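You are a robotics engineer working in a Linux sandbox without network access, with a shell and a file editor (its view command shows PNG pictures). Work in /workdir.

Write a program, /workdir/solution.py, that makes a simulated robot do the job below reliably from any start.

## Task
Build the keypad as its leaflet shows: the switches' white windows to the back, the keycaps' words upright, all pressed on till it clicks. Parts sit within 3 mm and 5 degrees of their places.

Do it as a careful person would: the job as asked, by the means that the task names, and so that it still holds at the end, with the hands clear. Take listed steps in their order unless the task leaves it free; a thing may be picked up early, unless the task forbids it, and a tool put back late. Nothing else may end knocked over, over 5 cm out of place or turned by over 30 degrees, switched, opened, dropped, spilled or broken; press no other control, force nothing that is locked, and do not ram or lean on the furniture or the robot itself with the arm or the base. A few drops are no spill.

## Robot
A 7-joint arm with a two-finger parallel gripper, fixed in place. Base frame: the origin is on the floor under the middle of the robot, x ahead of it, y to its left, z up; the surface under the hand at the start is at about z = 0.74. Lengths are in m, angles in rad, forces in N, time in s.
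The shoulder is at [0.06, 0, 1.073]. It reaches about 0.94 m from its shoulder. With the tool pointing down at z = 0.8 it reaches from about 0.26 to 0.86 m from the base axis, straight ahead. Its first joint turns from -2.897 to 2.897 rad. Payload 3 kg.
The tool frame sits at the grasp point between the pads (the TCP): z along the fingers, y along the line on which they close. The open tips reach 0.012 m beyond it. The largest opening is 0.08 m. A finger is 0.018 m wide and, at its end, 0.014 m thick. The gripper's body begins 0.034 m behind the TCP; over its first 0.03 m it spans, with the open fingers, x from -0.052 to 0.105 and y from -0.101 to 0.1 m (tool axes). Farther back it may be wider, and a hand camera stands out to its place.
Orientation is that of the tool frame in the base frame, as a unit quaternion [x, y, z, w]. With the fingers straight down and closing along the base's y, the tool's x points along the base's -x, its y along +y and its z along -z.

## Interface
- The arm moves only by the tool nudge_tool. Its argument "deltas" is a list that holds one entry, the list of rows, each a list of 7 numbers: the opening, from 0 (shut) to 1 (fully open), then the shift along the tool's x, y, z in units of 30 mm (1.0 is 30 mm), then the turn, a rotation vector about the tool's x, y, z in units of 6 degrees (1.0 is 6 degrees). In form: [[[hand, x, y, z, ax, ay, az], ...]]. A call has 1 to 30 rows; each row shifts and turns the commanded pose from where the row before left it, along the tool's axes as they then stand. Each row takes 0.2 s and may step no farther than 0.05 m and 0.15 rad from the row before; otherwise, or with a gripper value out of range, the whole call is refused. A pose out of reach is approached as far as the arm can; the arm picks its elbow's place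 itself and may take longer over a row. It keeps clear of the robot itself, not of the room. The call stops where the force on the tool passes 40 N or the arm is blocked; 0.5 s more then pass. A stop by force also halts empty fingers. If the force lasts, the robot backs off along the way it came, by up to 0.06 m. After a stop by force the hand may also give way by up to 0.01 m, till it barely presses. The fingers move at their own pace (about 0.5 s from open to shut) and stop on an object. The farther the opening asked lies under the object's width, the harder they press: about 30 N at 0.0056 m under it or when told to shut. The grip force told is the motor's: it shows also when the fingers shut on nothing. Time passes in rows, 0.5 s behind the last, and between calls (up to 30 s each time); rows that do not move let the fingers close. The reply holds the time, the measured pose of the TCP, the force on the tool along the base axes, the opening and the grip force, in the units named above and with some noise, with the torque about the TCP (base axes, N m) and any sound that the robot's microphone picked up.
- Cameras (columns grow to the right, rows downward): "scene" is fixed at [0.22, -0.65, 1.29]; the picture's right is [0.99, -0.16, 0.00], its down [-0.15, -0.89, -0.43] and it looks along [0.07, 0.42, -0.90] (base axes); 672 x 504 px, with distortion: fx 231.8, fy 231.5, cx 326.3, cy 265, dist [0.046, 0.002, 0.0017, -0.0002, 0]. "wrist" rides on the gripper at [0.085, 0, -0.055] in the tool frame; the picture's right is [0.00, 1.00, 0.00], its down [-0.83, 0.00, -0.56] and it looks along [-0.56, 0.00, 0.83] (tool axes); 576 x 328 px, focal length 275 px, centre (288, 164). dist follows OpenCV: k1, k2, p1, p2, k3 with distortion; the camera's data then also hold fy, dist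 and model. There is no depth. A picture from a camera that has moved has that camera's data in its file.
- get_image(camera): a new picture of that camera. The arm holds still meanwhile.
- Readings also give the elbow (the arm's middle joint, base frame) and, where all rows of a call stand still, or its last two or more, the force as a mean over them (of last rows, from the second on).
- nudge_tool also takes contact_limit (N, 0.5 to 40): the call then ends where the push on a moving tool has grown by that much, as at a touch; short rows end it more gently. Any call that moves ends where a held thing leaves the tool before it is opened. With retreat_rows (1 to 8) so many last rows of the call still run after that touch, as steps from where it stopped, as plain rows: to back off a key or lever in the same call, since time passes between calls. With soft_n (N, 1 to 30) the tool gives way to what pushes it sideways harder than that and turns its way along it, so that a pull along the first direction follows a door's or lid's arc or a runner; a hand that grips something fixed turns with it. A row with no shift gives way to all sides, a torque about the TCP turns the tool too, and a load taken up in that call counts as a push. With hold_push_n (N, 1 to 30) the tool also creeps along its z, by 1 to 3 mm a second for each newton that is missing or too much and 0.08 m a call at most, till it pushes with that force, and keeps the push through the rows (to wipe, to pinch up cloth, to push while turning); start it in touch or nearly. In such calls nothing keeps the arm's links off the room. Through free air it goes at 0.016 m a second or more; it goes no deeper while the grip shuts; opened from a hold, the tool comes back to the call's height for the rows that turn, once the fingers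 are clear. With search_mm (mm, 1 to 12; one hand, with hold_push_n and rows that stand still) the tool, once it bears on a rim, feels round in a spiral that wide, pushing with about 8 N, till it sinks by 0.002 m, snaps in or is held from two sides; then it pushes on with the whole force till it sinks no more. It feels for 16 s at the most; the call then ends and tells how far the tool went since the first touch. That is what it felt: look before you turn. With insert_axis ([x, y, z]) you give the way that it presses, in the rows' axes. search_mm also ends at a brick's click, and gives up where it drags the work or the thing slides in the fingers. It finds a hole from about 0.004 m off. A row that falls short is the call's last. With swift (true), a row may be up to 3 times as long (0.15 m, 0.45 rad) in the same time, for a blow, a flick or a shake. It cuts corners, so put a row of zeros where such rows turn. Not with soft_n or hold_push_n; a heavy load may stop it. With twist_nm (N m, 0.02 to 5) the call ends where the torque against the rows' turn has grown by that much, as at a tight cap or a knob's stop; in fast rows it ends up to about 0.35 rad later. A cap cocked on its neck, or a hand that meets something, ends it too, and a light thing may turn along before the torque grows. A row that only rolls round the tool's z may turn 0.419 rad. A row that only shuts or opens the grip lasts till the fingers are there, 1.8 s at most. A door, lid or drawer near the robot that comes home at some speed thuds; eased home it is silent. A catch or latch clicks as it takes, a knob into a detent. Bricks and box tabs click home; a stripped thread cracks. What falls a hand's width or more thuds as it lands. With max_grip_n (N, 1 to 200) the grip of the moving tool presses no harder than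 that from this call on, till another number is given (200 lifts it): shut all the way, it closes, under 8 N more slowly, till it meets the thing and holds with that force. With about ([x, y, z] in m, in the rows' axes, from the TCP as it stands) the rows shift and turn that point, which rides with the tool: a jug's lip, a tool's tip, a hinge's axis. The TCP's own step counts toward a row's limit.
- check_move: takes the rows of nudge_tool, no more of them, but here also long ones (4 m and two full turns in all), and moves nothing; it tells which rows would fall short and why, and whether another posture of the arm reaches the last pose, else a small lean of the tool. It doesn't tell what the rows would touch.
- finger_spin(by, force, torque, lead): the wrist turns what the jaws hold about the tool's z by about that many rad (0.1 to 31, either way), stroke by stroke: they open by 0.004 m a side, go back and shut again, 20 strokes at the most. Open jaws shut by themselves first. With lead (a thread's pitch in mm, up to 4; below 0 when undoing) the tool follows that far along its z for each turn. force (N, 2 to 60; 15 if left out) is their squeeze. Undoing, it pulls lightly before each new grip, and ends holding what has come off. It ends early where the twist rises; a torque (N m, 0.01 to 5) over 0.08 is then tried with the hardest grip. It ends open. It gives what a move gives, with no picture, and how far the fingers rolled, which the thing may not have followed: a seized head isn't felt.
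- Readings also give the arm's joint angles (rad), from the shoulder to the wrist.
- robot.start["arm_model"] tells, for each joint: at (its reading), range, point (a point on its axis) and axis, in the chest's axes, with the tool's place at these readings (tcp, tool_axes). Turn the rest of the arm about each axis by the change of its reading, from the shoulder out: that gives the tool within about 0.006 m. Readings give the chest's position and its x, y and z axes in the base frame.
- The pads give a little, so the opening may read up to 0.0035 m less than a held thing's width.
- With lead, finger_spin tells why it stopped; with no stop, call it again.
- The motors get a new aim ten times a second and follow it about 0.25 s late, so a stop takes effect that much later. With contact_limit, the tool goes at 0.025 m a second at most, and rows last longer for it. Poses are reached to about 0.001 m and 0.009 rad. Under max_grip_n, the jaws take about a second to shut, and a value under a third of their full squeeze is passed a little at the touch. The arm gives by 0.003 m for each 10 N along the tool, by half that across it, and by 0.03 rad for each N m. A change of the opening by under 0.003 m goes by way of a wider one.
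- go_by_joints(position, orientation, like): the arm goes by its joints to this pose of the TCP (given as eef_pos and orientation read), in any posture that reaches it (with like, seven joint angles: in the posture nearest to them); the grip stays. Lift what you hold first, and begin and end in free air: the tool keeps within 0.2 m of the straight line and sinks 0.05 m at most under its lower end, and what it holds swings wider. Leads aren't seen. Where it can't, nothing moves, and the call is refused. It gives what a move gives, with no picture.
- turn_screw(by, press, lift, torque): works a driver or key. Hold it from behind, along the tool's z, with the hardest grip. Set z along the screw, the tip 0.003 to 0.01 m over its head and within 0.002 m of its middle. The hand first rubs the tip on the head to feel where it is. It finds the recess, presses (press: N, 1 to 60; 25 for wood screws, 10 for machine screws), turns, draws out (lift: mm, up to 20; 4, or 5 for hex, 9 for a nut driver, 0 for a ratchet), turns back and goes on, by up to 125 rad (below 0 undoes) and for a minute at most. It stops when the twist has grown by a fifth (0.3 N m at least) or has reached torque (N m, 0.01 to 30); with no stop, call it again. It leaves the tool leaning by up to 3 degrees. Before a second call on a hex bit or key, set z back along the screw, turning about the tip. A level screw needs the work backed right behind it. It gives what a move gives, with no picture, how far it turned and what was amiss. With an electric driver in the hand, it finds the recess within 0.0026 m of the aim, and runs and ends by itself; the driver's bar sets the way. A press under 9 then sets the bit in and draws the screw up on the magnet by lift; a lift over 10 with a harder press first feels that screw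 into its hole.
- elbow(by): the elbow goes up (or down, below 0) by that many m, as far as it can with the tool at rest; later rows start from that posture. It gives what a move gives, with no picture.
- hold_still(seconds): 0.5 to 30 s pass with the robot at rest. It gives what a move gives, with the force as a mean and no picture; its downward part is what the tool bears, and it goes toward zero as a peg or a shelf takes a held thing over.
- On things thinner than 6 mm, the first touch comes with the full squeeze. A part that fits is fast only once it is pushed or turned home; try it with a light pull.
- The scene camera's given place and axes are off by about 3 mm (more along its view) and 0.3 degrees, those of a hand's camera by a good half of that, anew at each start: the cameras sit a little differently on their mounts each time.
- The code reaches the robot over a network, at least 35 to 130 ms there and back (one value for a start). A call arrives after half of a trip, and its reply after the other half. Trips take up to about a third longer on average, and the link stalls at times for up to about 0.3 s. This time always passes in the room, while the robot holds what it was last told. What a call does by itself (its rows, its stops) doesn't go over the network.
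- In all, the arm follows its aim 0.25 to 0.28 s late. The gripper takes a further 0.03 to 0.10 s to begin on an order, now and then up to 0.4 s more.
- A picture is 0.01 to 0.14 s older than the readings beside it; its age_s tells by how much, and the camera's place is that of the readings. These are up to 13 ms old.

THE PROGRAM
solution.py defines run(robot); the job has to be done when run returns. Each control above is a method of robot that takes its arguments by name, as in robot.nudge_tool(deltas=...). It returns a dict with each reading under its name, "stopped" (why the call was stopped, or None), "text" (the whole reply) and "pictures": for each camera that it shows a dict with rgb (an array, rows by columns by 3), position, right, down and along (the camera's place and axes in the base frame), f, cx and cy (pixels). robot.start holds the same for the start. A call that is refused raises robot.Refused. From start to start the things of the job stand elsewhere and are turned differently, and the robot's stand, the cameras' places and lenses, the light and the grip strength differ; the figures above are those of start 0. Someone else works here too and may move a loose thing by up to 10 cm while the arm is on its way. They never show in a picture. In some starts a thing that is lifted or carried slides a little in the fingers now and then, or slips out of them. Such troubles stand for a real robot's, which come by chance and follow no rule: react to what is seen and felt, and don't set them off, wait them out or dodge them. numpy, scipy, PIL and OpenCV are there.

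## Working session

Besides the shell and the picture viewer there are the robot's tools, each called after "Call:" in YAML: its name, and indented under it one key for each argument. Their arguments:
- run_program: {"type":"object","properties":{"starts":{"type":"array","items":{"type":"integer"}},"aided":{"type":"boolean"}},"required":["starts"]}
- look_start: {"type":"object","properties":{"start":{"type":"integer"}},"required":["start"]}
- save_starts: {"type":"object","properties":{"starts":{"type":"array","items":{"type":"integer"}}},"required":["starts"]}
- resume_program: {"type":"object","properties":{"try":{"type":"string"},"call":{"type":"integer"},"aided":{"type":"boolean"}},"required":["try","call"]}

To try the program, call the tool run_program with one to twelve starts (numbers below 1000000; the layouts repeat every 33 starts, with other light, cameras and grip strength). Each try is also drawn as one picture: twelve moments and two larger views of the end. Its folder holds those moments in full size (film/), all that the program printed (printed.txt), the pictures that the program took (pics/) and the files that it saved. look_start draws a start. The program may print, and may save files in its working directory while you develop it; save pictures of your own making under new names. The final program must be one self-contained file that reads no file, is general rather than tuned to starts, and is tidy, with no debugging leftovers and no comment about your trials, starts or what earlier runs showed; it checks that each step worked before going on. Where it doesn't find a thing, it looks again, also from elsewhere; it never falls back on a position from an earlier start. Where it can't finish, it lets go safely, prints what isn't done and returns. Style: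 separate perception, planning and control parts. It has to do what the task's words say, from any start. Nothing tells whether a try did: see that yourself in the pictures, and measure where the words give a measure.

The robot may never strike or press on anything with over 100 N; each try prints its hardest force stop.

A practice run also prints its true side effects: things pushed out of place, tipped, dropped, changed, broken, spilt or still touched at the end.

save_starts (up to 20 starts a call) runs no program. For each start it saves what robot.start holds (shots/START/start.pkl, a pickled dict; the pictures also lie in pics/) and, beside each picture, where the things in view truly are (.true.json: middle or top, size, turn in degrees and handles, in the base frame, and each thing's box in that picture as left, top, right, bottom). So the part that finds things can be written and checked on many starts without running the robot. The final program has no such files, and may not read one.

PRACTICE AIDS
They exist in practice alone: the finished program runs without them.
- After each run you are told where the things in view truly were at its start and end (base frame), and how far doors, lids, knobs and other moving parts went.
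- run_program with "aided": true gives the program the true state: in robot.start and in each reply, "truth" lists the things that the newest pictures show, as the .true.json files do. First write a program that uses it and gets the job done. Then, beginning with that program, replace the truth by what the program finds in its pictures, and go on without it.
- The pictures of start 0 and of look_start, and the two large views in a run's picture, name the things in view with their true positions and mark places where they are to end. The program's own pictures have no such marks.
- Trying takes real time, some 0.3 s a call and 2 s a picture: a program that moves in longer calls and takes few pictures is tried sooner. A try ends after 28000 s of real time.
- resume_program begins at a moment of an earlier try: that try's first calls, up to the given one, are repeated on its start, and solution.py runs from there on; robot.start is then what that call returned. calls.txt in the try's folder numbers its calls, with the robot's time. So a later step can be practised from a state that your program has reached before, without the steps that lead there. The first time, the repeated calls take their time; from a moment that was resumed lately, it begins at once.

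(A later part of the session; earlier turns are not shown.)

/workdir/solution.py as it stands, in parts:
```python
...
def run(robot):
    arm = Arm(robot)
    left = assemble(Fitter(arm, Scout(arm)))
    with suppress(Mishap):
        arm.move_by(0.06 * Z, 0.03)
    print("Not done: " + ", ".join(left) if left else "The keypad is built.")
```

```bash
cd /workdir && cat src/60_job.py
```

```text
@dataclass
class Held:
    kind: Kind
    hold: Hold
    grip: np.ndarray                  # the tool in the hold's frame

    @property
    def part(self):
        """The part's pose in the tool's frame."""
        return inverse(self.hold.frame @ self.grip)

    @property
    def corners(self):
        return apply(self.part, self.kind.shape.corners)


class Fitter:
    """Picks parts up, sets them down and presses them home."""

    GRIP, PUSH, ROOM = 20.0, 6.0, 3.5 * MM

    def __init__(self, arm, scout):
        self.arm, self.scout, self.kinematics = arm, scout, arm.kinematics
        self.held = None
        self.failed_grasps = []
        self.retake = False               # whether the part in the next seat has to come out again
        self.caught, self.jams = False, 0  # whether the plate last came up with the board, and how often it has
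        self.clearing = None              # the obstacles before that pair was laid among them
        self.bites = itertools.cycle(itertools.product(np.array([10, -30, 50, -10, 30, -50]) * MM, (9 * MM, -9 * MM)))

    @property
    def place(self):
        return self.scout.place

    def carry(self, target):
        self.arm.travel(self.place.airspace(), target, self.held.corners)
        self.check_grip()

    def check_grip(self):
        hold = self.held.hold
        least, most = -2 if 4 * MM < hold.length < 20 * MM else -3.2, 0.8 if len(hold.tips) else 3
        if not least * MM < self.arm.width - hold.width < most * MM:
            raise Mishap(f"the fingers do not hold the {self.held.kind.name} as they should")

    def pick(self, sighting, grasp):
        arm, kind, pose = self.arm, sighting.kind, sighting.fit.pose
        up = unit(Z - grasp.tool[:3, 1] * grasp.tool[2, 1])
        arm.open_to(grasp.opening)
        arm.travel(self.place.airspace(), shifted(grasp.tool, 28 * MM * up))
        view = arm.picture()
        again = fit_shape(kind.shape, pose, [view], (3, 2, 1.5), np.repeat([0.5 * MM, 0.02], 3))
        if again.score + share_shown(kind, again.pose, [view]) / 2 < 0.4 or np.linalg.norm(again.pose[:3, 3] - pose[:3, 3]) > 2.5 * MM:
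            raise Mishap(f"the {kind.name} is no longer as it was seen")
        freedom = LEVEL if tilt_of(pose) < 0.01 * DEG else RIGID
        pose, seen = fit_shape(kind.shape, pose, [*sighting.views, view], (2, 1.5), freedom).pose, pose
        tool = pose @ inverse(seen) @ grasp.tool
        self.failed_grasps.append(tool)
        arm.through([shifted(tool, 20 * MM * up)], rest=1)
        if not arm.feel_to(tool, 3) and np.linalg.norm(arm.pose[:3, 3] - tool[:3, 3]) > 1 * MM:
            raise Mishap(f"the fingers met something beside the {kind.name}")
        arm.settle(tool, 0.5 * MM, 3)
        arm.set_opening(0, max_grip_n=self.GRIP if kind.small else 1.5 * self.GRIP)
        off = (inverse(pose @ grasp.hold.frame) @ arm.pose)[:3, 3] - (inverse(pose @ grasp.hold.frame) @ tool)[:3, 3]
        self.held = Held(kind, grasp.hold, shifted(grasp.grip, off * (1, 0, 1)))
        self.check_grip()
        arm.move_by(25 * MM * up, 6 * MM)
        self.check_grip()
        self.failed_grasps.clear()

    def let_go(self, gently=False):
        arm = self.arm
        arm.set_opening(arm.width + self.ROOM, max_grip_n=1 if gently else self.GRIP)
        self.held = None
        arm.move_by(25 * MM * Z, 6 * MM)
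        arm.steps([STILL], max_grip_n=self.GRIP)

    def set_down(self, prise=False):
        """Lays the held part on free bench; a board can then be rocked on a plate in which its socket has caught."""
        arm, held = self.arm, self.held
        tool = plan_set_down(self.kinematics, self.clearing if prise else self.place.obstacles(), held.kind, held.hold, held.grip, prise)
        if tool is None:
            raise Mishap(f"there is no free place for the {held.kind.name}")
        arm.travel(self.place.airspace(), shifted(tool, 12 * MM * Z), held.corners)
        spare = apply(tool, hand_points(held.hold.width))[:, 2].min() - BENCH - 0.8 * MM
        arm.feel_to(shifted(tool, (2 * MM if prise else -min(spare, 3 * MM)) * Z), 2)
        if prise:
            levers = [arm.aim @ prising(held.hold, held.grip, share) for share in np.linspace(0, 1, 9)]
            arm.through(3 * (levers + levers[::-1]) + levers + [shifted(pose, 6 * MM * Z) for pose in levers[::-1]], swing=0.04)
        self.scout.expect(held.kind, (arm.pose @ held.part)[:3, 3])
        self.let_go()

    def squeeze(self, pose):
        """Feels along a board for a place where the jaws span both it and an edge of the plate under it, and shuts them there."""
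        arm, middle = self.arm, plan_straddle(self.kinematics, pose)
        for along, aside in itertools.islice(self.bites, 12):
            tool = middle @ pose_of((along, aside, 0))
            arm.open_to(FULL_OPENING)
            arm.travel(self.place.airspace(), shifted(tool, 20 * MM * Z))
            if arm.feel_to(tool, 2):
                arm.set_opening(0, max_grip_n=2 * self.GRIP)
                middle, bitten = middle @ pose_of(aside * Y), arm.width > BOARD_KIND.holds[0].width + 1.5 * MM
                arm.wait(15 if bitten else 1)
                arm.set_opening(FULL_OPENING)
                if bitten:
                    break
        arm.move_by(25 * MM * Z, 6 * MM)
        self.scout.expect(BOARD_KIND, np.r_[middle[:2, 3], pose[2, 3]])

    def work_loose(self):
        """Rocks and then squeezes the held board, to get its socket out of the plate."""
        self.jams += 1
        if self.jams > 8:
            raise Impasse("the board is stuck fast to the plate")
        self.clearing = self.clearing or self.place.obstacles()
        self.set_down(prise=True)
        self.squeeze(self.scout.find(BOARD_KIND).fit.pose)

    def drag(self, sighting):
        arm, kind, pose = self.arm, sighting.kind, sighting.fit.pose
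        way = plan_drag(self.kinematics, self.place.obstacles(LOW_CLUTTER), kind, pose)
        if way is None:
            raise Mishap(f"the fingers cannot get at the {kind.name}")
        start, end = way
        arm.open_to(0)
        arm.travel(self.place.airspace(), shifted(start, 10 * MM * Z))
        arm.feel_to(shifted(start, -3 * MM * Z), 2)
        arm.move_by(end[:3, 3] - start[:3, 3], 2 * MM, hold_push_n=3 if kind.small else 6)
        arm.move_by(25 * MM * Z, 6 * MM)
        self.scout.expect(kind, pose[:3, 3] + end[:3, 3] - start[:3, 3])
        self.failed_grasps.clear()

    def regard_held(self, view):
        """Brings the grip up to date; returns whether the part still sits fit for mounting."""
        held = self.held
        freedom = np.array([1, 1e-3, 1e-5, 1e-3, 1e-3, 1e-3] if held.kind.small else [1, 3e-4, 1, 0.01, 1, 2e-3])
        frame = view.tool @ inverse(held.grip)
        fit = fit_shape(held.kind.shape, frame, [view], (4, 3, 2, 1.5), freedom)
        if held.kind.small:
            slip = step_between(frame, fit.pose)[0]
            held.grip = shifted(held.grip, -slip / 2 * X)         # one view cannot tell a slip along the pads from one down them
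            return fit.score > 0.25 and abs(slip) < 3 * MM
        held.grip = inverse(fit.pose) @ view.tool
        return fit.score > 0.4

    def insert(self, step):
        """Takes the held part to its seat and puts it in; returns False if it has to be taken anew."""
        arm, place, held, kind = self.arm, self.place, self.held, step.kind
        seated = place.seat(step) @ step.lean @ held.grip
        self.carry(plan_last_look(place.keypad, seated, kind.small))
        view = arm.picture()
        if not self.scout.follow_keypad([view], place.done, 0 if kind.small else 2.5 * MM, [(kind.shape, view.tool @ held.part)]):
            raise Mishap("the keypad is no longer where it was")
        if not self.regard_held(view):
            return False
        seated, arm.sounds = place.seat(step) @ step.lean @ held.grip, ""
        self.carry(shifted(seated, (kind.entry + 7 * MM) * Z))
        for height, within in ((4.5 * MM, 1 * MM), (1.5 * MM, 0.6 * MM)):
            hover = shifted(seated, (kind.entry + height) * Z)
            arm.through([hover], 2 * MM, rest=2)
            arm.settle(hover, within, 3)
        arm.steps([STILL] * 3)
        self.check_grip()
        unloaded = arm.force
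        down_to = lambda height: arm.clicked or arm.pose[2, 3] - seated[2, 3] < height
        entered = partial(down_to, max(kind.entry - 2.2 * MM, 1 * MM))
        self.creep(seated, unloaded, 3.0, entered)
        if not entered():
            arm.steps([STILL] * 3, hold_push_n=self.PUSH, search_mm=3)
        if entered() and not step.leans:
            self.creep(seated, unloaded, self.PUSH, lambda: arm.clicked and arm.force[2] - unloaded[2] > self.PUSH / 2)
        if not (entered() and (kind.small or down_to(3 * MM))):
            arm.move_by(20 * MM * Z)
            return False
        if step.leans:
            arm.through([arm.pose], rest=1)
        self.let_go(gently=kind.small)
        return True

    def creep(self, seated, unloaded, push, done):
        """Lowers the held part in small steps, giving way to side forces, till it bears with a push or is done."""
        arm = self.arm
        for _ in range(25):
            left, force = arm.pose[2, 3] - seated[2, 3], arm.force - unloaded
            across = np.hypot(*force[:2])
            if done() or force[2] > push + min(0.7 * across, push) or left < -2.5 * MM:
                return
            sideways = force * (1, 1, 0) * 0.15 * MM * ramp(across, 0.7, 1.5)
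            down = np.clip((push + 1 - force[2]) * 0.25 * MM, 0.4 * MM, 1.5 * MM if left > 3 * MM else 0.8 * MM)
            arm.move_by(sideways - down * Z, rest=2)

    def press(self, step):
        """Presses on a part in its seat with the shut fingertips."""
        arm, seat = self.arm, self.place.seat(step)
        tools = np.array([seat @ pose_of(step.kind.crown + TIP * Z, tool_down(facing)) for facing in (0, np.pi)])
        tool = tools[self.kinematics.solve(tools)[1].argmax()]
        arm.open_to(0)
        arm.travel(self.place.airspace(), shifted(tool, 12 * MM * Z))
        arm.feel_to(shifted(tool, -3 * MM * Z), 2)
        arm.steps([STILL] * 8, hold_push_n=1.5 * self.PUSH)
        arm.move_by(25 * MM * Z, 6 * MM)

    def secure(self, step):
        """Makes sure that the part just put in is home, and presses it if it has not clicked or stands proud."""
        count = self.place.done + 1
        rise = self.scout.inspect([step], count)[0]
        if rise < 6 * MM and (rise > SEAT_PLAY or not self.arm.clicked and step.kind is not BOARD_KIND):
            self.press(step)
            rise = self.scout.inspect([step], count)[0]
            self.retake = rise > SEAT_PLAY
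        if rise > (3 * MM if self.arm.clicked else SEAT_PLAY):
            raise Mishap(f"the {step.kind.name} does not show in its seat")
        self.retake = False
        self.scout.note_progress()

    def choose_grasp(self, step, pose):
        holds, seat = SHAFT_HOLDS if self.caught else step.kind.holds, self.place.seat(step) @ step.lean
        grasps = (plan_grasp(self.kinematics, self.place.obstacles(clutter), step.kind, holds, pose, seat, self.failed_grasps)
                  for clutter in (CLUTTER_HEIGHT, LOW_CLUTTER))
        return next(filter(None, grasps), None)

    def mount(self, step):
        """Finds a part, takes it anew till it is held the right way, and puts it in its seat."""
        retake, self.retake = self.retake, False
        if not retake and self.scout.shows_in_seat(step):
            self.arm.sounds, self.retake = "", True
            return self.secure(step)
        for _ in range(8):
            sighting = self.scout.find(step.kind)
            grasp = self.choose_grasp(step, sighting.fit.pose)
            if grasp is None:
                self.drag(sighting)
                continue
            self.pick(sighting, grasp)
            self.caught = step.kind is BOARD_KIND and self.arm.weigh() > BOARD_WEIGHT + PLATE_WEIGHT / 2
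            if self.caught:
                self.work_loose()
            elif grasp.mounts and self.insert(step):
                return self.secure(step)
            else:
                self.set_down()
        raise Mishap(f"the {step.kind.name} does not come to lie right")

    def finish(self):
        """Presses every keycap and knob once more, as a finger beside it may have loosened it, and checks them all."""
        topmost = [step for step in STEPS if step.kind.word or step.kind is KNOB_KIND]
        for step, rise in zip(topmost, self.scout.inspect(topmost, len(STEPS))):
            if rise < 6 * MM:
                self.press(step)
        amiss = [step.name for step, rise in zip(topmost, self.scout.inspect(topmost, len(STEPS))) if rise > 3 * MM]
        if amiss:
            raise Mishap("not seen in place: " + ", ".join(amiss))

    def empty_hand(self):
        """Gets the hand empty and clear after a mishap."""
        arm = self.arm
        arm.steps([STILL] * 4)
        if self.held and arm.width > 3 * MM and arm.pose[2, 3] > BENCH + 0.04:
            with suppress(Mishap):
                return self.set_down()
            if arm.width > 3 * MM:
                arm.feel_to(shifted(arm.pose, (BENCH + TIP - arm.pose[2, 3]) * Z), 2)
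        if self.held:
            self.let_go()
        else:
            arm.move_by(25 * MM * Z, 6 * MM)


# ======================================================================================
# The job
# ======================================================================================

def attempt(action, fitter, tries):
    """Does something, with a fresh look round after each mishap; returns whether it came off."""
    for again in range(tries):
        try:
            if again and fitter.scout.tidy:
                fitter.scout.survey()
            action()
            return True
        except Mishap as mishap:
            print(f"Trouble: {mishap}.")
            with suppress(Mishap):
                fitter.empty_hand()
            if isinstance(mishap, Impasse):
                break
    return False


def assemble(fitter):
    """Goes through the steps; returns the names of what is not done."""
    if not attempt(fitter.scout.get_bearings, fitter, 4):
        return [step.name for step in STEPS]
    for index, step in enumerate(STEPS):
        if not attempt(partial(fitter.mount, step), fitter, 10):
            return [step.name for step in STEPS[index:]]
    return [] if attempt(fitter.finish, fitter, 2) else ["the last check"]


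def run(robot):
    arm = Arm(robot)
    left = assemble(Fitter(arm, Scout(arm)))
    with suppress(Mishap):
        arm.move_by(0.06 * Z, 0.03)
    print("Not done: " + ", ".join(left) if left else "The keypad is built.")
```

```bash
cd /workdir && wc -l log.txt; tail -n 30 log.txt | cut -c1-200; ls dev bak; ls runs/099_start144/pics | wc -l; ls runs/099_start144/pics/*.png | xargs -n1 basename | sort -n | tr '\n' ' '
```

```text
0 log.txt
bak:
solution_final_098.py
src_034
src_035
src_039
src_053
src_065
src_070
src_093
src_097

dev:
__pycache__
build.sh
calls.py
core.py
creg.py
crops.py
data.py
ed.py
eng.py
exp1.py
exp_head.py
exph.py
gather.py
kcases.py
kn.py
kreg.py
ks.py
lastpics.py
lg.sh
lib0.py
m.py
meas2.py
meas3.py
meas4.py
meas5.py
meas_base.py
ortho.py
replan.py
resume.py
rv.py
t.py
t1.py
t1.sh
t2.py
t3.py
t4.py
t5.py
t6.py
t7.py
t8.py
trace.py
v.py
x_stuck.py
xp.py
xp2.py
142
000_scene.png 000_wrist.png 001_scene.png 004_wrist.png 006_wrist.png 009_wrist.png 011_wrist.png 014_wrist.png 017_wrist.png 020_wrist.png 022_wrist.png 025_wrist.png 027_wrist.png 030_wrist.png 032_wrist.png 035_wrist.png 037_wrist.png 040_wrist.png 042_wrist.png 046_wrist.png 068_wrist.png 071_wrist.png 075_wrist.png 101_wrist.png 104_wrist.png 114_wrist.png 116_wrist.png 119_wrist.png 142_wrist.png 145_wrist.png 169_wrist.png 171_wrist.png 174_wrist.png 193_wrist.png 195_wrist.png 211_wrist.png 214_wrist.png 216_wrist.png 236_wrist.png 238_wrist.png 247_wrist.png 250_wrist.png 252_wrist.png 271_wrist.png 273_wrist.png 299_wrist.png 302_wrist.png 304_wrist.png 326_wrist.png 329_wrist.png 348_wrist.png 350_wrist.png 352_wrist.png 374_wrist.png 376_wrist.png 393_wrist.png 396_wrist.png 398_wrist.png 400_wrist.png 402_wrist.png 404_wrist.png 407_wrist.png 409_wrist.png 411_wrist.png 413_wrist.png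 415_wrist.png 436_wrist.png 438_wrist.png 447_wrist.png 449_wrist.png 451_wrist.png 
```

```bash
cd /workdir && wc -l dev/x_stuck.py dev/xp.py dev/xp2.py; cat dev/x_stuck.py | head -90; for r in 039 040 041 042 043 044 045 046 071 072 073 074 075 076 077 078 079 080 081 082 083 084; do d=runs/${r}_start78; echo "== $r $(wc -l < $d/calls.txt) calls"; done | tr '\n' ' '
```

```text
  15 dev/x_stuck.py
  41 dev/xp.py
  34 dev/xp2.py
  90 total
STEPS_ALL = STEPS
def assemble(fitter):
    if not attempt(fitter.scout.get_bearings, fitter, 4): return ['all']
    for step in STEPS[:2]:
        if not attempt(partial(fitter.mount, step), fitter, 10): return [step.name]
    return []
def _rel(tag, arm):
    r = arm.robot.r.get_image(camera='scene'); _S['n'] += 1
    t = {x['name']: x for x in (r['truth']['things'] if isinstance(r['truth'], dict) else r['truth'])}
    if 'keypad board' in t and 'switch plate' in t:
        b, p = t['keypad board'], t['switch plate']
        s = (np.array(b['centre']) + turn(Z * b['yaw'] * DEG) @ (-0.071, 0, 0) - p['centre']) @ turn(Z * p['yaw'] * DEG)
        L('  REL', tag, s[:2] * 1e3, 'yaw', (p['yaw'] - b['yaw']) % 360, 'tilts', b['tilt'], p['tilt'], b['centre'])
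wrap(Fitter, 'squeeze', lambda r, s, p: _rel('squeezed', s.arm), lambda s, p: _rel('rocked', s.arm))
wrap(Arm, 'wait', lambda r, s, sec: sec == 15 and L('  BITE to %.1f' % (s.width * 1e3)), lambda s, sec: sec == 15 and L('  BITE from %.1f' % (s.width * 1e3)))
== 039 756 calls == 040 104 calls == 041 96 calls == 042 109 calls == 043 109 calls == 044 97 calls == 045 121 calls == 046 236 calls == 071 26 calls == 072 36 calls == 073 29 calls == 074 47 calls == 075 18 calls == 076 25 calls == 077 27 calls == 078 36 calls == 079 43 calls == 080 16 calls == 081 40 calls == 082 32 calls == 083 26 calls == 084 96 calls 
```

```bash
cd /workdir && for r in 039 040 041 042 043 044 045 046 071 072 073 074 075 076 077 078 079 080 081 082 083 084; do d=runs/${r}_start78; echo "=================== $r"; python3 - "$d/solution.py" <<'EOF'
import sys,re
s=open(sys.argv[1]).read()
i=s.rfind('def run(')
t=s[i:].splitlines()
print('\n'.join(l[:150] for l in t[:0]))
print(len(t),'lines;', [l.strip()[:110] for l in t if '#' in l or '"""' in l][:4])
EOF
done | grep -v '^$' | head -60
```

```text
=================== 039
6 lines; []
=================== 040
14 lines; []
=================== 041
16 lines; []
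=================== 042
14 lines; []
=================== 043
20 lines; []
=================== 044
24 lines; []
=================== 045
19 lines; []
=================== 046
21 lines; []
=================== 071
18 lines; []
=================== 072
21 lines; []
=================== 073
17 lines; []
=================== 074
7 lines; []
=================== 075
17 lines; []
=================== 076
9 lines; []
=================== 077
17 lines; []
=================== 078
17 lines; []
=================== 079
17 lines; []
=================== 080
14 lines; []
=================== 081
16 lines; []
=================== 082
10 lines; []
=================== 083
14 lines; []
=================== 084
20 lines; []
```

```bash
cd /workdir && cat dev/xp.py dev/xp2.py | cut -c1-220; for r in 040 041 042 043 044 045 071 072 073 074 075 076 077 078 079 080 081 082 083 084; do d=runs/${r}_start78; echo "=================== $r"; python3 - "$d/solution.py" <<'EOF'
import sys,re
s=open(sys.argv[1]).read()
i=s.rfind('def run(')
t=s[i:].splitlines()
print('\n'.join(l.strip()[:130] for l in t[1:]))
EOF
tail -n 2 $d/printed.txt | cut -c1-200
done | grep -v '^$' | head -330
```

```text
from core import *
def short(r):
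    return '%s z %.1f F %s T %s w %.1f g %.0f %s'%((r['stopped'] or '-')[:40],r['eef_pos'][2]*1e3,r.get('mean force',r['force']),r['ft_torque'],r['width']*1e3,r['grip_force'],' | '.join(l for l in r['text'].split('\n') i
class Xp:
    def __init__(s,robot):
        s.a=Arm(robot); s.robot=robot; s.ims=[]; s.log=[]
    def go(s,P,h=0.87):
        a=s.a; f0=heading(-a.pose[:3,0]); f1=heading(-P[:3,0])
        az=lambda p:heading(p[:2,3]-[0.06,0])
        r0=wrapped(f0-az(a.pose)-45*DEG); r1=wrapped(f1-az(P)-45*DEG); d=r1-r0+az(P)-az(a.pose)
        A=np.r_[a.pose[:2,3],max(h,a.pose[2,3])]; B=np.r_[P[:2,3],max(h,P[2,3])]
        a.through([pose_of(A,a.pose[:3,:3])]+[pose_of(A+(B-A)*k/3,tool_down(f0+d*k/3)) for k in (1,2)]+[pose_of(B,P[:3,:3]),P],rest=2); a.settle(P,1*MM,2)
    def shot(s,name=''):
        s.a.steps([np.zeros(6)]*2); v=s.a.picture(); s.log.append((name,v.rgb.astype(np.uint8),v.tool,s.a.width)); return v
    def look(s,t,specs,name=''):
        out=[]
        for d,f,p in specs: s.go(look_pose(t,d,f,p),0.82); out.append(s.shot(name))
        return out
    def inhand(s,shape,rel,free=np.array([1,1e-4,3e-4,2e-3,1,2e-3]),reaches=(4,3,2,1.5),sc=3):
        v=s.shot('inhand'); f=fit_shape(shape,v.tool@rel,[v],reaches,free); r2=inverse(v.tool)@f.pose
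        print('  inhand',step_between(rel,r2)*1e3,'score %.2f'%f.score); s.ims.append(draw(v,shape,f.pose,sc)); return r2
    def down(s,depth,limit,stride=0.002):
        s.a.through([shifted(s.a.pose,-Z*depth)],stride=stride,contact_limit=limit); print('  down',short(s.a.reply))
    def save(s,cols=3,cell=(600,400)):
        tile(s.ims,cols,'fits.png',cell); pickle.dump(s.log,open('log.pkl','wb'))
def grasp_rel(tcp,flip,pitch=0):
    """tool pose in the part's frame"""
    return pose_of(np.array(tcp)*MM,tool_down(np.pi*flip)@turn(Y*pitch*DEG))
def brief(a,T,rel):
    r=a.reply; s=step_between(T,a.pose@rel)*1e3
    return '%s F %s w %.1f %s %s'%(s[:3],np.round(T[:3,:3].T@a.force,1),a.width*1e3,'STOP' if r['stopped'] else '',' '.join(l for l in r['text'].split('\n') if 'heard' in l))
HELD=np.array([1,1e-3,1e-5,1e-3,1e-3,1e-3])
class Spy:
    def __init__(s,robot): s.r=robot; s.start=robot.start; s.Refused=robot.Refused; s.n=0
    def __getattr__(s,k):
        def f(**kw):
            r=getattr(s.r,k)(**kw); s.n+=1
            for l in r['text'].split('\n'):
                if 'heard' in l: print('      <<call %d %s %s at %s %s>>'%(s.n,k,l,r.get('eef_pos'),[q for q in r if 'hear' in q or 'sound' in q]))
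            return r
        return f

# ---- experiment: board grips ----
_FORCE=[30]
_so=Arm.set_opening
def _set(s,opening,**o):
    if 'max_grip_n' in o: o['max_grip_n']=_FORCE[0]
    return _so(s,opening,**o)
Arm.set_opening=_set
def _run(robot):
    arm=Arm(robot); scout=Scout(arm); fitter=Fitter(arm,scout); attempt(scout.get_bearings,fitter)
    orig=list(BOARD_KIND.holds); step=STEPS[0]
    V=[('A',[Hold(58,130,-1.6,0,tips=(-2,),places=(0,))],30),('B',[Hold(58,130,-1.6,0,tips=(-2.7,),places=(0,))],30),
       ('C',[Hold(58,130,-1.6,0,tips=(-2.7,),places=(0,))],70),('D',[Hold(44,12,0,5.5,tips=(0.8,),places=(0,),at=(46,0))],40),
       ('E',[Hold(58,130,-1.6,0,tips=(-2.7,),places=(0,))],12)]
    for i in range(16):
        name,holds,force=('first',orig,30) if i==0 else V[i%len(V)]
        try:
            BOARD_KIND.holds[:]=holds; _FORCE[0]=force
            s=scout.find(BOARD_KIND)
            g=plan_grasp(arm.kinematics,scout.place.obstacles(),BOARD_KIND,s.fit.pose,scout.place.seat(step))
            if g is None or (i and not g.mounts):
                name='alt'; BOARD_KIND.holds[:]=orig; g=plan_grasp(arm.kinematics,scout.place.obstacles(),BOARD_KIND,s.fit.pose,scout.place.seat(step))
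            L('TRIAL',name)
            fitter.pick(s,g); res=[]; home=arm.pose
            for off in ((0,0,.05),(0.03,0.1,.07),(0,0,.05)):
                fitter.carry(shifted(home,off)); v=arm.picture(); p=v.tool@fitter.held.part
                f=fit_shape(BOARD,p,[v],(6,4,3,2,1.5)); res.append('%.2f %s'%(f.score,(step_between(p,f.pose)*[1e3,1e3,1e3,57.3,57.3,57.3])[[0,2,3,4]].round(1)))
            L('RESULT',name,'w %.1f grip %.0f'%(arm.width*1e3,_S['last']['grip_force']),*res)
            tool=plan_set_down(arm.kinematics,scout.place.obstacles(),BOARD_KIND,fitter.held.hold,fitter.held.grip)
            arm.travel(scout.place.airspace(),shifted(tool,12*MM*Z),fitter.held.corners)
            arm.through([shifted(tool,1.5*MM*Z)],3*MM,rest=1)
            scout.expect(BOARD_KIND,(arm.pose@fitter.held.part)[:3,3]); fitter.let_go()
        except Mishap as m:
            L('RESULT',name,'FAILED',m); fitter.empty_hand(); scout.survey()
=================== 040
arm = setup(robot); P(arm)
R = arm.pose[:3, :3]
print(R)
arm.through([pose_of(arm.pose[:3, 3] + (0, 0, 0.04), R), pose_of((0.40, -0.275, 0.82), tool_down(0) if False else turn(Z * (np.pi 
arm.feel_to(shifted(arm.pose, -0.08 * Z), 2); P(arm, 'touch')
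arm.steps([STILL] * 3); P(arm)
start = arm.aim
pivot = np.array([0.075, 0, TIP - 0.0016])
for a in range(0, 41, 4):
arm.through([start @ turned(Y * -a * DEG, pivot)], rest=5)
r = robot.hold_still(seconds=1); arm.take(r); print(a, np.round(arm.pose[:3, 3] * 1e3, 1), 'w %.1f' % (arm.width * 1e3), r.get('me
if a % 8 == 0: robot.get_image(camera='wrist')
arm.move_by(0.04 * Z); weigh(arm, 10); robot.get_image(camera='wrist')
40 [ 374.1 -275.   801. ] w 56.9 [-0.11, 0.05, -0.59] [-0.02, 0.03, 0.01]
   weigh [0.06, -0.04, -0.68] [-0.02, -0.03, 0.02] ['mean force']
=================== 041
arm = setup(robot); P(arm)
R = arm.pose[:3, :3]
D = tool_down(0)
if D[0, 0] > 0: D = tool_down(np.pi)
arm.through([pose_of(arm.pose[:3, 3] + (0, 0, 0.04), R), pose_of((0.42, -0.275, 0.82), D)], 0.02, rest=2); P(arm)
arm.feel_to(shifted(arm.pose, -0.08 * Z), 2); P(arm, 'touch')
arm.set_opening(0.066); arm.move_by(0.03 * Z); arm.set_opening(0, max_grip_n=200)
arm.through([pose_of((0.42 - 0.06, -0.275, 0.78), D)], rest=2); robot.get_image(camera='wrist')
arm.feel_to(shifted(arm.pose, -0.04 * Z), 2); P(arm, 'touch')
for push in (8, 16, 28):
arm.steps([STILL] * 8, hold_push_n=push); P(arm, 'push')
for k in range(3):
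arm.move_by(np.array([0, -0.004, 0]), 1 * MM, hold_push_n=push); P(arm, '  drag')
robot.get_image(camera='wrist')
arm.move_by(0.06 * Z); robot.get_image(camera='wrist')
  drag [ 365.2 -289.7  758.5] tilt 0.4 w 0.1 F [-0.4  2.1 25.8] 
  drag [ 365.3 -289.9  758.5] tilt 0.3 w 0.1 F [-0.2 13.  29.1] 
=================== 042
arm = setup(robot); P(arm)
R = arm.pose[:3, :3]
D = tool_down(0)
if D[0, 0] > 0: D = tool_down(np.pi)
arm.through([pose_of(arm.pose[:3, 3] + (0, 0, 0.04), R), pose_of((0.42, -0.275, 0.82), D)], 0.02, rest=2); P(arm)
arm.feel_to(shifted(arm.pose, -0.08 * Z), 2); P(arm, 'touch')
arm.set_opening(0.066); arm.move_by(0.03 * Z); arm.set_opening(0.08, max_grip_n=200)
arm.through([pose_of((0.42 - 0.064, -0.275 + 0.006, 0.78), D)], rest=2); robot.get_image(camera='wrist')
arm.feel_to(shifted(arm.pose, (0.7545 - arm.pose[2, 3]) * Z), 2); P(arm, 'down'); robot.get_image(camera='wrist')
for f in (4, 8, 12, 16, 20, 25, 30, 200):
arm.set_opening(0, max_grip_n=f); arm.steps([STILL] * 8); r = robot.hold_still(seconds=1); arm.take(r); P(arm, 'grip %d (%.1f)' % 
if f in (8, 16, 30): robot.get_image(camera='wrist')
arm.set_opening(0.08); arm.move_by(0.03 * Z); robot.get_image(camera='wrist')
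grip 30 (25.2) [ 356.2 -268.3  753.4] tilt 0.5 w 70.7 F [-0.07 -0.25  0.  ] 
grip 200 (25.5) [ 356.2 -268.3  753.4] tilt 0.5 w 70.7 F [-0.17 -0.06  0.06] 
=================== 043
arm = setup(robot); P(arm)
R = arm.pose[:3, :3]
D = tool_down(0)
if D[0, 0] > 0: D = tool_down(np.pi)
arm.through([pose_of(arm.pose[:3, 3] + (0, 0, 0.04), R), pose_of((0.42, -0.275, 0.82), D)], 0.02, rest=2); P(arm)
arm.feel_to(shifted(arm.pose, -0.08 * Z), 2); P(arm, 'touch')
arm.set_opening(0.066); arm.move_by(0.04 * Z); arm.set_opening(0.016, max_grip_n=200)
E = turn(Z * np.pi / 2) @ D
at = np.array([0.4215 + 0.046, -0.2755 - 0.016, 0.80])
arm.through([pose_of(at, E)], rest=2); robot.get_image(camera='wrist')
arm.feel_to(shifted(arm.aim, (0.7474 + 0.0055 + 0.0123 + 0.0015 - arm.pose[2, 3]) * Z), 2); P(arm, 'down')
arm.set_opening(0); arm.steps([STILL] * 3); P(arm, 'held'); robot.get_image(camera='wrist')
start = arm.aim
pivot = np.array([0.4215 - 0.075, -0.2755, 0.7455])
for a in range(0, 41, 4):
arm.through([turned(Y * -a * DEG, pivot) @ start], rest=5)
r = robot.hold_still(seconds=1); arm.take(r); print(a, np.round(arm.pose[:3, 3] * 1e3, 1), 'w %.1f' % (arm.width * 1e3), r.get('me
if a % 16 == 8: robot.get_image(camera='wrist')
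arm.move_by(0.04 * Z); weigh(arm, 10); robot.get_image(camera='wrist')
40 [ 425.7 -290.9  840.7] w 8.3 [0.84, -0.09, 1.69] [-0.02, 0.22, -0.02]
   weigh [0.03, 0.01, -0.73] [0.0, -0.07, 0.0] ['mean force']
=================== 044
arm = setup(robot); P(arm)
R = arm.pose[:3, :3]
D = tool_down(0)
if D[0, 0] > 0: D = tool_down(np.pi)
kp = pose_of((0.5597, -0.1556, 0.752), turn(Z * -90.3 * DEG))
stud = apply(kp, (0.069, -0.023, 0.0195))
yaw = turn(Z * 30 * DEG)
slope = turn(Y * -10.5 * DEG)
axes = yaw @ slope
board = pose_of(stud - axes @ np.array([0.036, 0, -0.0016]), axes)
tool = board @ pose_of((0, 0, TIP - 0.0032), D)
arm.through([pose_of(arm.pose[:3, 3] + (0, 0, 0.06), R), shifted(tool, 0.06 * Z), shifted(tool, 0.02 * Z)], 0.02, rest=2); P(arm)
arm.feel_to(shifted(tool, -0.002 * Z), 2); P(arm, 'touch'); robot.get_image(camera='wrist')
arm.set_opening(0.066); arm.move_by(0.04 * Z); arm.set_opening(0, max_grip_n=200)
joint = apply(board, (-0.064, 0, 0))
arm.through([pose_of((*joint[:2], 0.79), yaw @ D)], rest=2); robot.get_image(camera='wrist')
arm.feel_to(shifted(arm.aim, -0.04 * Z), 2); P(arm, 'touch')
for k in range(30):
arm.move_by(-0.0008 * Z, rest=3); P(arm, 'push')
if k % 10 == 5: robot.get_image(camera='wrist')
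if arm.force[2] > 28: break
robot.get_image(camera='wrist')
arm.move_by(0.04 * Z); robot.get_image(camera='wrist')
push [ 452.1 -274.6  770. ] tilt 0.8 w 0.0 F [-6.43  2.93 25.09] 
push [ 452.2 -274.8  770.1] tilt 0.9 w 0.0 F [-7.24  3.28 28.26] 
=================== 045
arm = setup(robot); P(arm)
R = arm.pose[:3, :3]
D = tool_down(0)
if D[0, 0] > 0: D = tool_down(np.pi)
K = Kinematics(dict(robot.start, arm_model=_p.load(open('/workdir/shots/12/start.pkl', 'rb'))['arm_model'])) if False else None
yaw = turn(Z * -75 * DEG)
def at(pitch, h): return pose_of((0.40, -0.33, h), yaw @ turn(Y * -pitch * DEG) @ D)
arm.through([pose_of(arm.pose[:3, 3] + (0, 0, 0.1), R), pose_of((0.42, -0.1, 0.92), R)], 0.02, rest=2); P(arm)
arm.through([at(0, 0.92), at(68, 0.92)], 0.02, rest=2); P(arm); print(arm.joints)
robot.get_image(camera='wrist')
arm.feel_to(shifted(arm.aim, -0.08 * Z), 2); P(arm, 'touch')
d = arm.aim[:3, 0]
for k in range(40):
arm.move_by(0.001 * d, rest=3); P(arm, 'push')
if k % 13 == 5: robot.get_image(camera='wrist')
if np.linalg.norm(arm.force) > 30: break
robot.get_image(camera='wrist')
arm.move_by(0.03 * Z); robot.get_image(camera='wrist'); weigh(arm, 10)
push [ 401.2 -316.1  837. ] tilt 66.3 w 56.8 F [ 0.   -0.12  0.25] 
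   weigh [0.02, -0.04, -0.7] [-0.01, 0.02, -0.01] ['mean force']
=================== 071
a = A(robot, 1.0); kin = Kinematics(robot.start)
t = show(a, 'start'); b = t['keypad board']
B = pose_of(np.array(b['centre']) - 7.1 * MM * Z, turn(Z * b['yaw'] * DEG)); a.R = B[:3, :3]; a.p0 = B[:3, 3]
tools = np.array([B @ pose_of((-66 * MM, 0, TIP - 1.6 * MM), tool_down(f)) for f in (0, np.pi)])
print(kin.solve(tools)[1], [t[:3, 0] @ B[:3, 0] for t in tools])
tool = tools[kin.solve(tools)[1].argmax()]
a.open_to(0.068)
a.through(kin.sweep(a.pose, shifted(tool, 0.12 * Z)), rest=1); a.through([shifted(tool, 0.02 * Z)], rest=2); TT(a, 'above')
a.feel_to(shifted(tool, -6 * MM * Z), 2); TT(a, 'touch')
a.steps([STILL] * 5, hold_push_n=3); TT(a, 'push')
a.set_opening(0, max_grip_n=200); TT(a, 'shut'); show(a, 'shut')
a.steps([STILL] * 8, hold_push_n=15); TT(a, 'push')
P = a.pose; corner = apply(P, (0, 0, TIP)) - 9 * MM * B[:3, 0]
for k in range(1, 8):
a.through([turned(-B[:3, 1] * 3.5 * k * DEG, corner) @ shifted(P, -(15 * 0.3) * MM * Z * 0)], rest=2); TT(a, 'rock%d' % k)
if k % 2: show(a, 'rock')
a.move_by(30 * MM * Z, 3 * MM); a.take(robot.hold_still(seconds=5)); TT(a, 'up'); show(a, 'up')
    up keypad board [0.773, -0.085, 0.766] yaw 90.0 tilt 1 [0.753, 0.78]
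    up switch plate [0.762, -0.139, 0.754] yaw -95.0 tilt 0 [0.752, 0.757]
=================== 072
a = A(robot, 1.0); kin = Kinematics(robot.start)
t = show(a, 'start'); b = t['keypad board']
B = pose_of(np.array(b['centre']) - 7.1 * MM * Z, turn(Z * b['yaw'] * DEG)); a.R = B[:3, :3]; a.p0 = B[:3, 3]
tools = np.array([B @ pose_of((-66 * MM, 0, TIP - 1.6 * MM), tool_down(f)) for f in (0, np.pi)])
print(kin.solve(tools)[1], [t[:3, 0] @ B[:3, 0] for t in tools])
tool = tools[kin.solve(tools)[1].argmax()]
a.open_to(0.068)
a.through(kin.sweep(a.pose, shifted(tool, 0.12 * Z)), rest=1); a.through([shifted(tool, 0.02 * Z)], rest=2); TT(a, 'above')
a.feel_to(shifted(tool, -6 * MM * Z), 2); TT(a, 'touch')
for _ in range(14):
a.move_by(-0.8 * MM * Z, rest=2)
if a.force[2] > 3: break
TT(a, 'push')
a.set_opening(0, max_grip_n=200); TT(a, 'shut'); show(a, 'shut')
a.steps([STILL] * 8, hold_push_n=15); TT(a, 'push')
P = a.pose; corner = apply(P, (0, 0, TIP)) - 9 * MM * B[:3, 0]
for k in range(1, 8):
a.through([turned(-B[:3, 1] * 3.5 * k * DEG, corner) @ shifted(P, -(15 * 0.3) * MM * Z * 0)], rest=2); TT(a, 'rock%d' % k)
if k % 2: show(a, 'rock')
a.move_by(30 * MM * Z, 3 * MM); a.take(robot.hold_still(seconds=5)); TT(a, 'up'); show(a, 'up')
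    up keypad board [0.773, -0.087, 0.77] yaw 91.0 tilt 14 [0.74, 0.8]
    up switch plate [0.761, -0.142, 0.771] yaw -95.0 tilt 15 [0.749, 0.794]
=================== 073
a = A(robot, 1.0); kin = Kinematics(robot.start)
t = show(a, 'start'); b = t['keypad board']
B = pose_of(np.array(b['centre']) - 7.1 * MM * Z, turn(Z * b['yaw'] * DEG)); a.R = B[:3, :3]; a.p0 = B[:3, 3]
tools = np.array([B @ pose_of((46 * MM, 16 * MM, TIP + 7.5 * MM), tool_down(f)) for f in (np.pi / 2, -np.pi / 2)])
pivot = apply(B, SOCKET_END); rock = lambda P, ang: turned(-B[:3, 1] * ang * DEG, pivot) @ P
ok = kin.solve(tools)[1] & kin.solve([rock(t, 35) for t in tools])[1]; print(ok)
tool = tools[ok.argmax()]
a.open_to(0.02)
a.through(kin.sweep(a.pose, shifted(tool, 0.12 * Z)), rest=1); a.through([shifted(tool, 0.02 * Z)], rest=2); TT(a, 'above')
a.through([tool], 2 * MM, rest=2); a.settle(tool); TT(a, 'at')
a.set_opening(0, max_grip_n=200); TT(a, 'shut'); show(a, 'shut')
P = a.aim
for k in range(1, 11):
a.through([rock(P, 3.5 * k)], 3 * MM, rest=3); TT(a, 'rock%d' % k)
if k % 2 == 0: show(a, 'rock')
a.move_by(30 * MM * Z, 3 * MM); a.take(robot.hold_still(seconds=5)); TT(a, 'up'); show(a, 'up')
    up keypad board [0.774, -0.106, 0.84] yaw 90.0 tilt 30 [0.791, 0.889]
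    up switch plate [0.762, -0.147, 0.802] yaw -96.0 tilt 30 [0.762, 0.843]
=================== 074
a = A(robot, 0.0); a.R = turn(Z * 91 * DEG); a.p0 = np.array([0.774, -0.085, 0.759])
for k in range(1, 14):
a.move_by(-5 * MM * Z, 3 * MM, rest=3); TT(a, 'down%d' % k)
if k % 2 == 0: show(a, 'down')
if a.force[2] > 15 or a.width < 0.004: break
a.move_by(60 * MM * Z, 3 * MM); a.take(robot.hold_still(seconds=5)); TT(a, 'up'); show(a, 'up')
    up keypad board [0.776, -0.11, 0.764] yaw 91.0 tilt 1 [0.751, 0.778]
    up switch plate [0.765, -0.165, 0.754] yaw -94.0 tilt 2 [0.749, 0.759]
=================== 075
a = A(robot, 1.0); kin = Kinematics(robot.start)
t = show(a, 'start'); b = t['keypad board']
B = pose_of(np.array(b['centre']) - 7.1 * MM * Z, turn(Z * b['yaw'] * DEG)); a.R = B[:3, :3]; a.p0 = B[:3, 3]
tools = np.array([B @ pose_of((36 * MM, 0, TIP - 4 * MM), tool_down(f)) for f in (0, np.pi)])
tool = [t for t in tools if t[:3, 0] @ B[:3, 0] * SIDE > 0][0]
hinge = apply(B, (36 * MM, 0, 0)); rock = lambda P, ang: turned(-B[:3, 1] * ang * DEG, hinge) @ P
print([(ang, bool(kin.solve(rock(tool, ang))[1][0])) for ang in range(0, 90, 10)])
a.open_to(0.066)
a.through(kin.sweep(a.pose, shifted(tool, 0.12 * Z)), rest=1); a.through([shifted(tool, 0.02 * Z)], rest=2); TT(a, 'above')
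a.through([tool], 2 * MM, rest=2); a.settle(tool); TT(a, 'at')
a.set_opening(0, max_grip_n=200); TT(a, 'shut'); show(a, 'shut')
P = a.aim
for k in range(20, 75, 3):
a.through([rock(P, k)], 3 * MM, 0.06, rest=3); TT(a, 'rock%d' % k)
if np.linalg.norm(a.force) > 4 or a.last['stopped']: break
show(a, 'end')
    end keypad board [0.774, -0.086, 0.766] yaw 90.0 tilt 1 [0.754, 0.779]
    end switch plate [0.763, -0.14, 0.755] yaw -95.0 tilt 1 [0.751, 0.758]
=================== 076
a = A(robot, 0.0); a.R = turn(Z * 91 * DEG); a.p0 = np.array([0.774, -0.085, 0.759]); B = pose_of(a.p0, a.R)
a.move_by(5 * MM * Z, rest=2); TT(a, 'up')
hinge = apply(B, (36 * MM, 0, 5 * MM)); rock = lambda P, ang: turned(-B[:3, 1] * ang * DEG, hinge) @ P
P = a.aim
for k in range(3, 40, 3):
a.through([rock(P, k)], 3 * MM, 0.06, rest=3); TT(a, 'rock%d' % k)
if np.linalg.norm(a.force) > 5 or a.last['stopped']: break
show(a, 'end')
    end keypad board [0.775, -0.086, 0.77] yaw 90.0 tilt 3 [0.754, 0.786]
    end switch plate [0.763, -0.139, 0.756] yaw -96.0 tilt 3 [0.749, 0.762]
=================== 077
a = A(robot, 0.72); kin = Kinematics(robot.start); a.p0 = np.array([0, 0, BENCH])
for facing, leans in ((0, (44, 52, 60, 68)), (np.pi, (26, 34, 42))):
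for lean in leans:
tool = pose_of((0.60, 0.19, BENCH + 0.075), turn(-Y * lean * DEG) @ tool_down(facing))
if not kin.solve(tool)[1][0]: print('no reach', facing, lean); continue
if lean == leans[0]: a.through(kin.sweep(a.pose, shifted(tool, 0.15 * Z)), rest=1)
a.through([tool], rest=2)
a.feel_to(shifted(tool, -0.075 * Z), 3)
for _ in range(12):
if a.force[2] > 8: break
a.move_by(-0.7 * MM * Z, rest=2)
r = a.take(robot.hold_still(seconds=2)); F, T = a.force, np.array(r['ft_torque']); h = BENCH - a.pose[2, 3]
p = np.array([(h * F[0] - T[1]) / F[2], (T[0] + h * F[1]) / F[2], h])
print('camx %.1f' % a.pose[0, 0], 'lean', lean, 'tcp h %.1f' % (-h * 1e3), 'tip corner h %.1f' % ((-h - TIP * np.cos(lean * DEG) -
a.move_by(0.04 * Z)
a.move_by(0.15 * Z, 0.03)
camx 0.8 lean 34 tcp h 15.2 tip corner h -0.0 F [-1.46 -0.6   9.6 ] contact in tool [-9.32  8.43 12.03]
no reach 3.141592653589793 42
=================== 078
a = A(robot, 0.72); kin = Kinematics(robot.start); a.p0 = np.array([0, 0, BENCH])
for facing, leans in ((np.pi, (44, 52, 60, 68)), (0, (26, 34, 42))):
for lean in leans:
tool = pose_of((0.52, 0.23, BENCH + 0.075), turn(Z * np.pi / 2) @ turn(-Y * lean * DEG) @ tool_down(facing))
if not kin.solve(tool)[1][0]: print('no reach', facing, lean); continue
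if lean == leans[0]: a.through(kin.sweep(a.pose, shifted(tool, 0.15 * Z)), rest=1)
a.through([tool], rest=2)
a.feel_to(shifted(tool, -0.075 * Z), 3)
for _ in range(12):
if a.force[2] > 8: break
a.move_by(-0.7 * MM * Z, rest=2)
r = a.take(robot.hold_still(seconds=2)); F, T = a.force, np.array(r['ft_torque']); h = BENCH - a.pose[2, 3]
p = np.array([(h * F[0] - T[1]) / F[2], (T[0] + h * F[1]) / F[2], h])
print('camz %.1f' % a.pose[2, 0], 'lean', lean, 'tcp h %.1f' % (-h * 1e3), 'tip corner h %.1f' % ((-h - TIP * np.cos(lean * DEG) -
a.move_by(0.04 * Z)
a.move_by(0.15 * Z, 0.03)
camz -0.6 lean 34 tcp h 15.2 tip corner h -0.0 F [-3.23  1.72  8.94] contact in tool [ 8.21 -9.96 12.81]
camz -0.7 lean 42 tcp h 25.0 tip corner h 9.8 F [-1.98  3.79  9.08] contact in tool [ 92.67  -0.56 -46.76]
=================== 079
a = A(robot, 0.72); kin = Kinematics(robot.start); a.p0 = np.array([0, 0, BENCH])
for facing, leans in ((np.pi, (44, 52, 60, 68)),):
for lean in leans:
tool = pose_of((0.50, 0.09, BENCH + 0.075), turn(-Z * np.pi / 2) @ turn(-Y * lean * DEG) @ tool_down(facing))
if not kin.solve(tool)[1][0]: print('no reach', facing, lean); continue
if lean == leans[0]: a.through(kin.sweep(a.pose, shifted(tool, 0.15 * Z)), rest=1)
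a.through([tool], rest=2)
a.feel_to(shifted(tool, -0.075 * Z), 3)
for _ in range(12):
if a.force[2] > 8: break
a.move_by(-0.7 * MM * Z, rest=2)
r = a.take(robot.hold_still(seconds=2)); F, T = a.force, np.array(r['ft_torque']); h = BENCH - a.pose[2, 3]
p = np.array([(h * F[0] - T[1]) / F[2], (T[0] + h * F[1]) / F[2], h])
print('camz %.1f' % a.pose[2, 0], 'lean', lean, 'tcp h %.1f' % (-h * 1e3), 'tip corner h %.1f' % ((-h - TIP * np.cos(lean * DEG) -
a.move_by(0.04 * Z)
a.move_by(0.15 * Z, 0.03)
camz 0.9 lean 60 tcp h 21.6 tip corner h 7.7 F [-3.6  -2.39 10.1 ] contact in tool [-52.65 -10.32 -45.87]
camz 0.9 lean 68 tcp h 30.5 tip corner h 17.5 F [-2.83 -1.28 10.58] contact in tool [-52.5    7.06 -46.59]
=================== 080
a = A(robot, 1.0); kin = Kinematics(robot.start)
t = show(a, 'start'); b = t['keypad board']
B = pose_of(np.array(b['centre']) - 7.1 * MM * Z, turn(Z * b['yaw'] * DEG))
grips = [pose_of((36 * MM, 0, TIP - 4 * MM), tool_down(f)) for f in (0, np.pi)]
grip = [g for g in grips if g[0, 0] * SIDE > 0][0]; tool = B @ grip
a.open_to(0.066)
a.through(kin.sweep(a.pose, shifted(tool, 0.12 * Z)), rest=1); a.through([shifted(tool, 0.02 * Z)], rest=2)
a.through([tool], 2 * MM, rest=2); a.settle(tool)
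a.set_opening(0, max_grip_n=200); TT(a, 'shut')
a.move_by(0.06 * Z, 6 * MM); show(a, 'lifted')
B = pose_of((0.50, 0.13, BENCH + 6.5 * MM), turn(-Z * np.pi / 2)); a.R = B[:3, :3]; a.p0 = B[:3, 3]; tool = B @ grip
a.through(kin.sweep(a.pose, shifted(tool, 0.07 * Z)), rest=1); show(a, 'over')
a.through([tool], 3 * MM, rest=2); TT(a, 'down'); show(a, 'down')
    down keypad board [0.5, 0.129, 0.754] yaw -90.0 tilt 1 [0.742, 0.767]
    down switch plate [0.512, 0.183, 0.743] yaw 85.0 tilt 1 [0.74, 0.746]
=================== 081
a = A(robot, 0.0); B = pose_of((0.50, 0.13, BENCH + 6.5 * MM), turn(-Z * np.pi / 2)); a.R = B[:3, :3]; a.p0 = B[:3, 3]
a.move_by(4 * MM * Z, rest=2); TT(a, 'up')
hinge = apply(B, (36 * MM, 0, 3 * MM)); rock = lambda P, ang, c: turned(-B[:3, 1] * ang * DEG, c) @ P
P = a.aim
a.through([rock(P, k, hinge) for k in (10, 20, 30, 40, 47)], 3 * MM, 0.06, rest=3); TT(a, 'rock')
for k in np.arange(49, 62, 1.5):
a.through([rock(P, k, hinge)], 3 * MM, 0.06, rest=3); TT(a, 'rock%d' % k)
if a.force[2] > 4 or a.last['stopped']: break
show(a, 'touch')
P = a.aim; pivot = apply(B, SOCKET_END)
for k in np.arange(1.5, 22, 1.5):
a.through([rock(P, k, pivot)], 3 * MM, 0.06, rest=3); TT(a, 'lever%d' % k)
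if k % 3 == 0: show(a, 'lever')
if a.force[2] > 30 or a.last['stopped']: break
a.move_by(30 * MM * Z, 3 * MM); a.take(robot.hold_still(seconds=5)); TT(a, 'up'); show(a, 'up')
    up keypad board [0.491, 0.132, 0.755] yaw -98.0 tilt 1 [0.741, 0.769]
    up switch plate [0.51, 0.184, 0.742] yaw 77.0 tilt 0 [0.74, 0.745]
=================== 082
a = A(robot, 0.72); B = pose_of((0.50, 0.13, BENCH + 6.5 * MM), turn(-Z * np.pi / 2)); a.R = B[:3, :3]; a.p0 = B[:3, 3]
a.set_opening(0.064); a.move_by(20 * MM * Z, rest=1)
a.open_to(0.08)
tool = pose_of(apply(B, (-20 * MM, 5 * MM, 0)) * (1, 1, 0) + (BENCH + TIP + 1.2 * MM) * Z, a.pose[:3, :3])
a.through([shifted(tool, 20 * MM * Z)], rest=2); a.through([tool], 2 * MM, rest=2); a.settle(tool); TT(a, 'at')
a.set_opening(0, max_grip_n=200); TT(a, 'shut'); show(a, 'shut')
for k in range(8):
a.take(robot.hold_still(seconds=15)); TT(a, 'wait')
show(a, 'end')
    end keypad board [0.507, 0.133, 0.755] yaw -83.0 tilt 2 [0.741, 0.769]
    end switch plate [0.51, 0.186, 0.742] yaw 82.0 tilt 0 [0.74, 0.745]
=================== 083
a = A(robot, 0.72); B = pose_of((0.50, 0.13, BENCH + 6.5 * MM), turn(-Z * np.pi / 2)); a.R = B[:3, :3]; a.p0 = B[:3, 3]; kin = Kin
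a.set_opening(0.064); a.move_by(40 * MM * Z, rest=1); rel(a)
a.open_to(0.012)
tools = np.array([B @ pose_of((-76 * MM, 0, TIP - 1 * MM), turn(-Y * 3 * DEG) @ tool_down(f)) for f in (np.pi / 2, -np.pi / 2)])
tool = tools[kin.solve(tools)[1].argmax()]
a.through(kin.sweep(a.pose, shifted(tool, 30 * MM * Z)), rest=1); a.through([shifted(tool, 3 * MM * Z)], 4 * MM, rest=2); TT(a, 'a
```

```bash
cd /workdir && cmp solution.py bak/solution_final_098.py && cmp solution.py runs/099_start155/solution.py && echo "solution.py unchanged"; ls runs | tail -n 2
```

```text
solution.py unchanged
099_start154
099_start155
```

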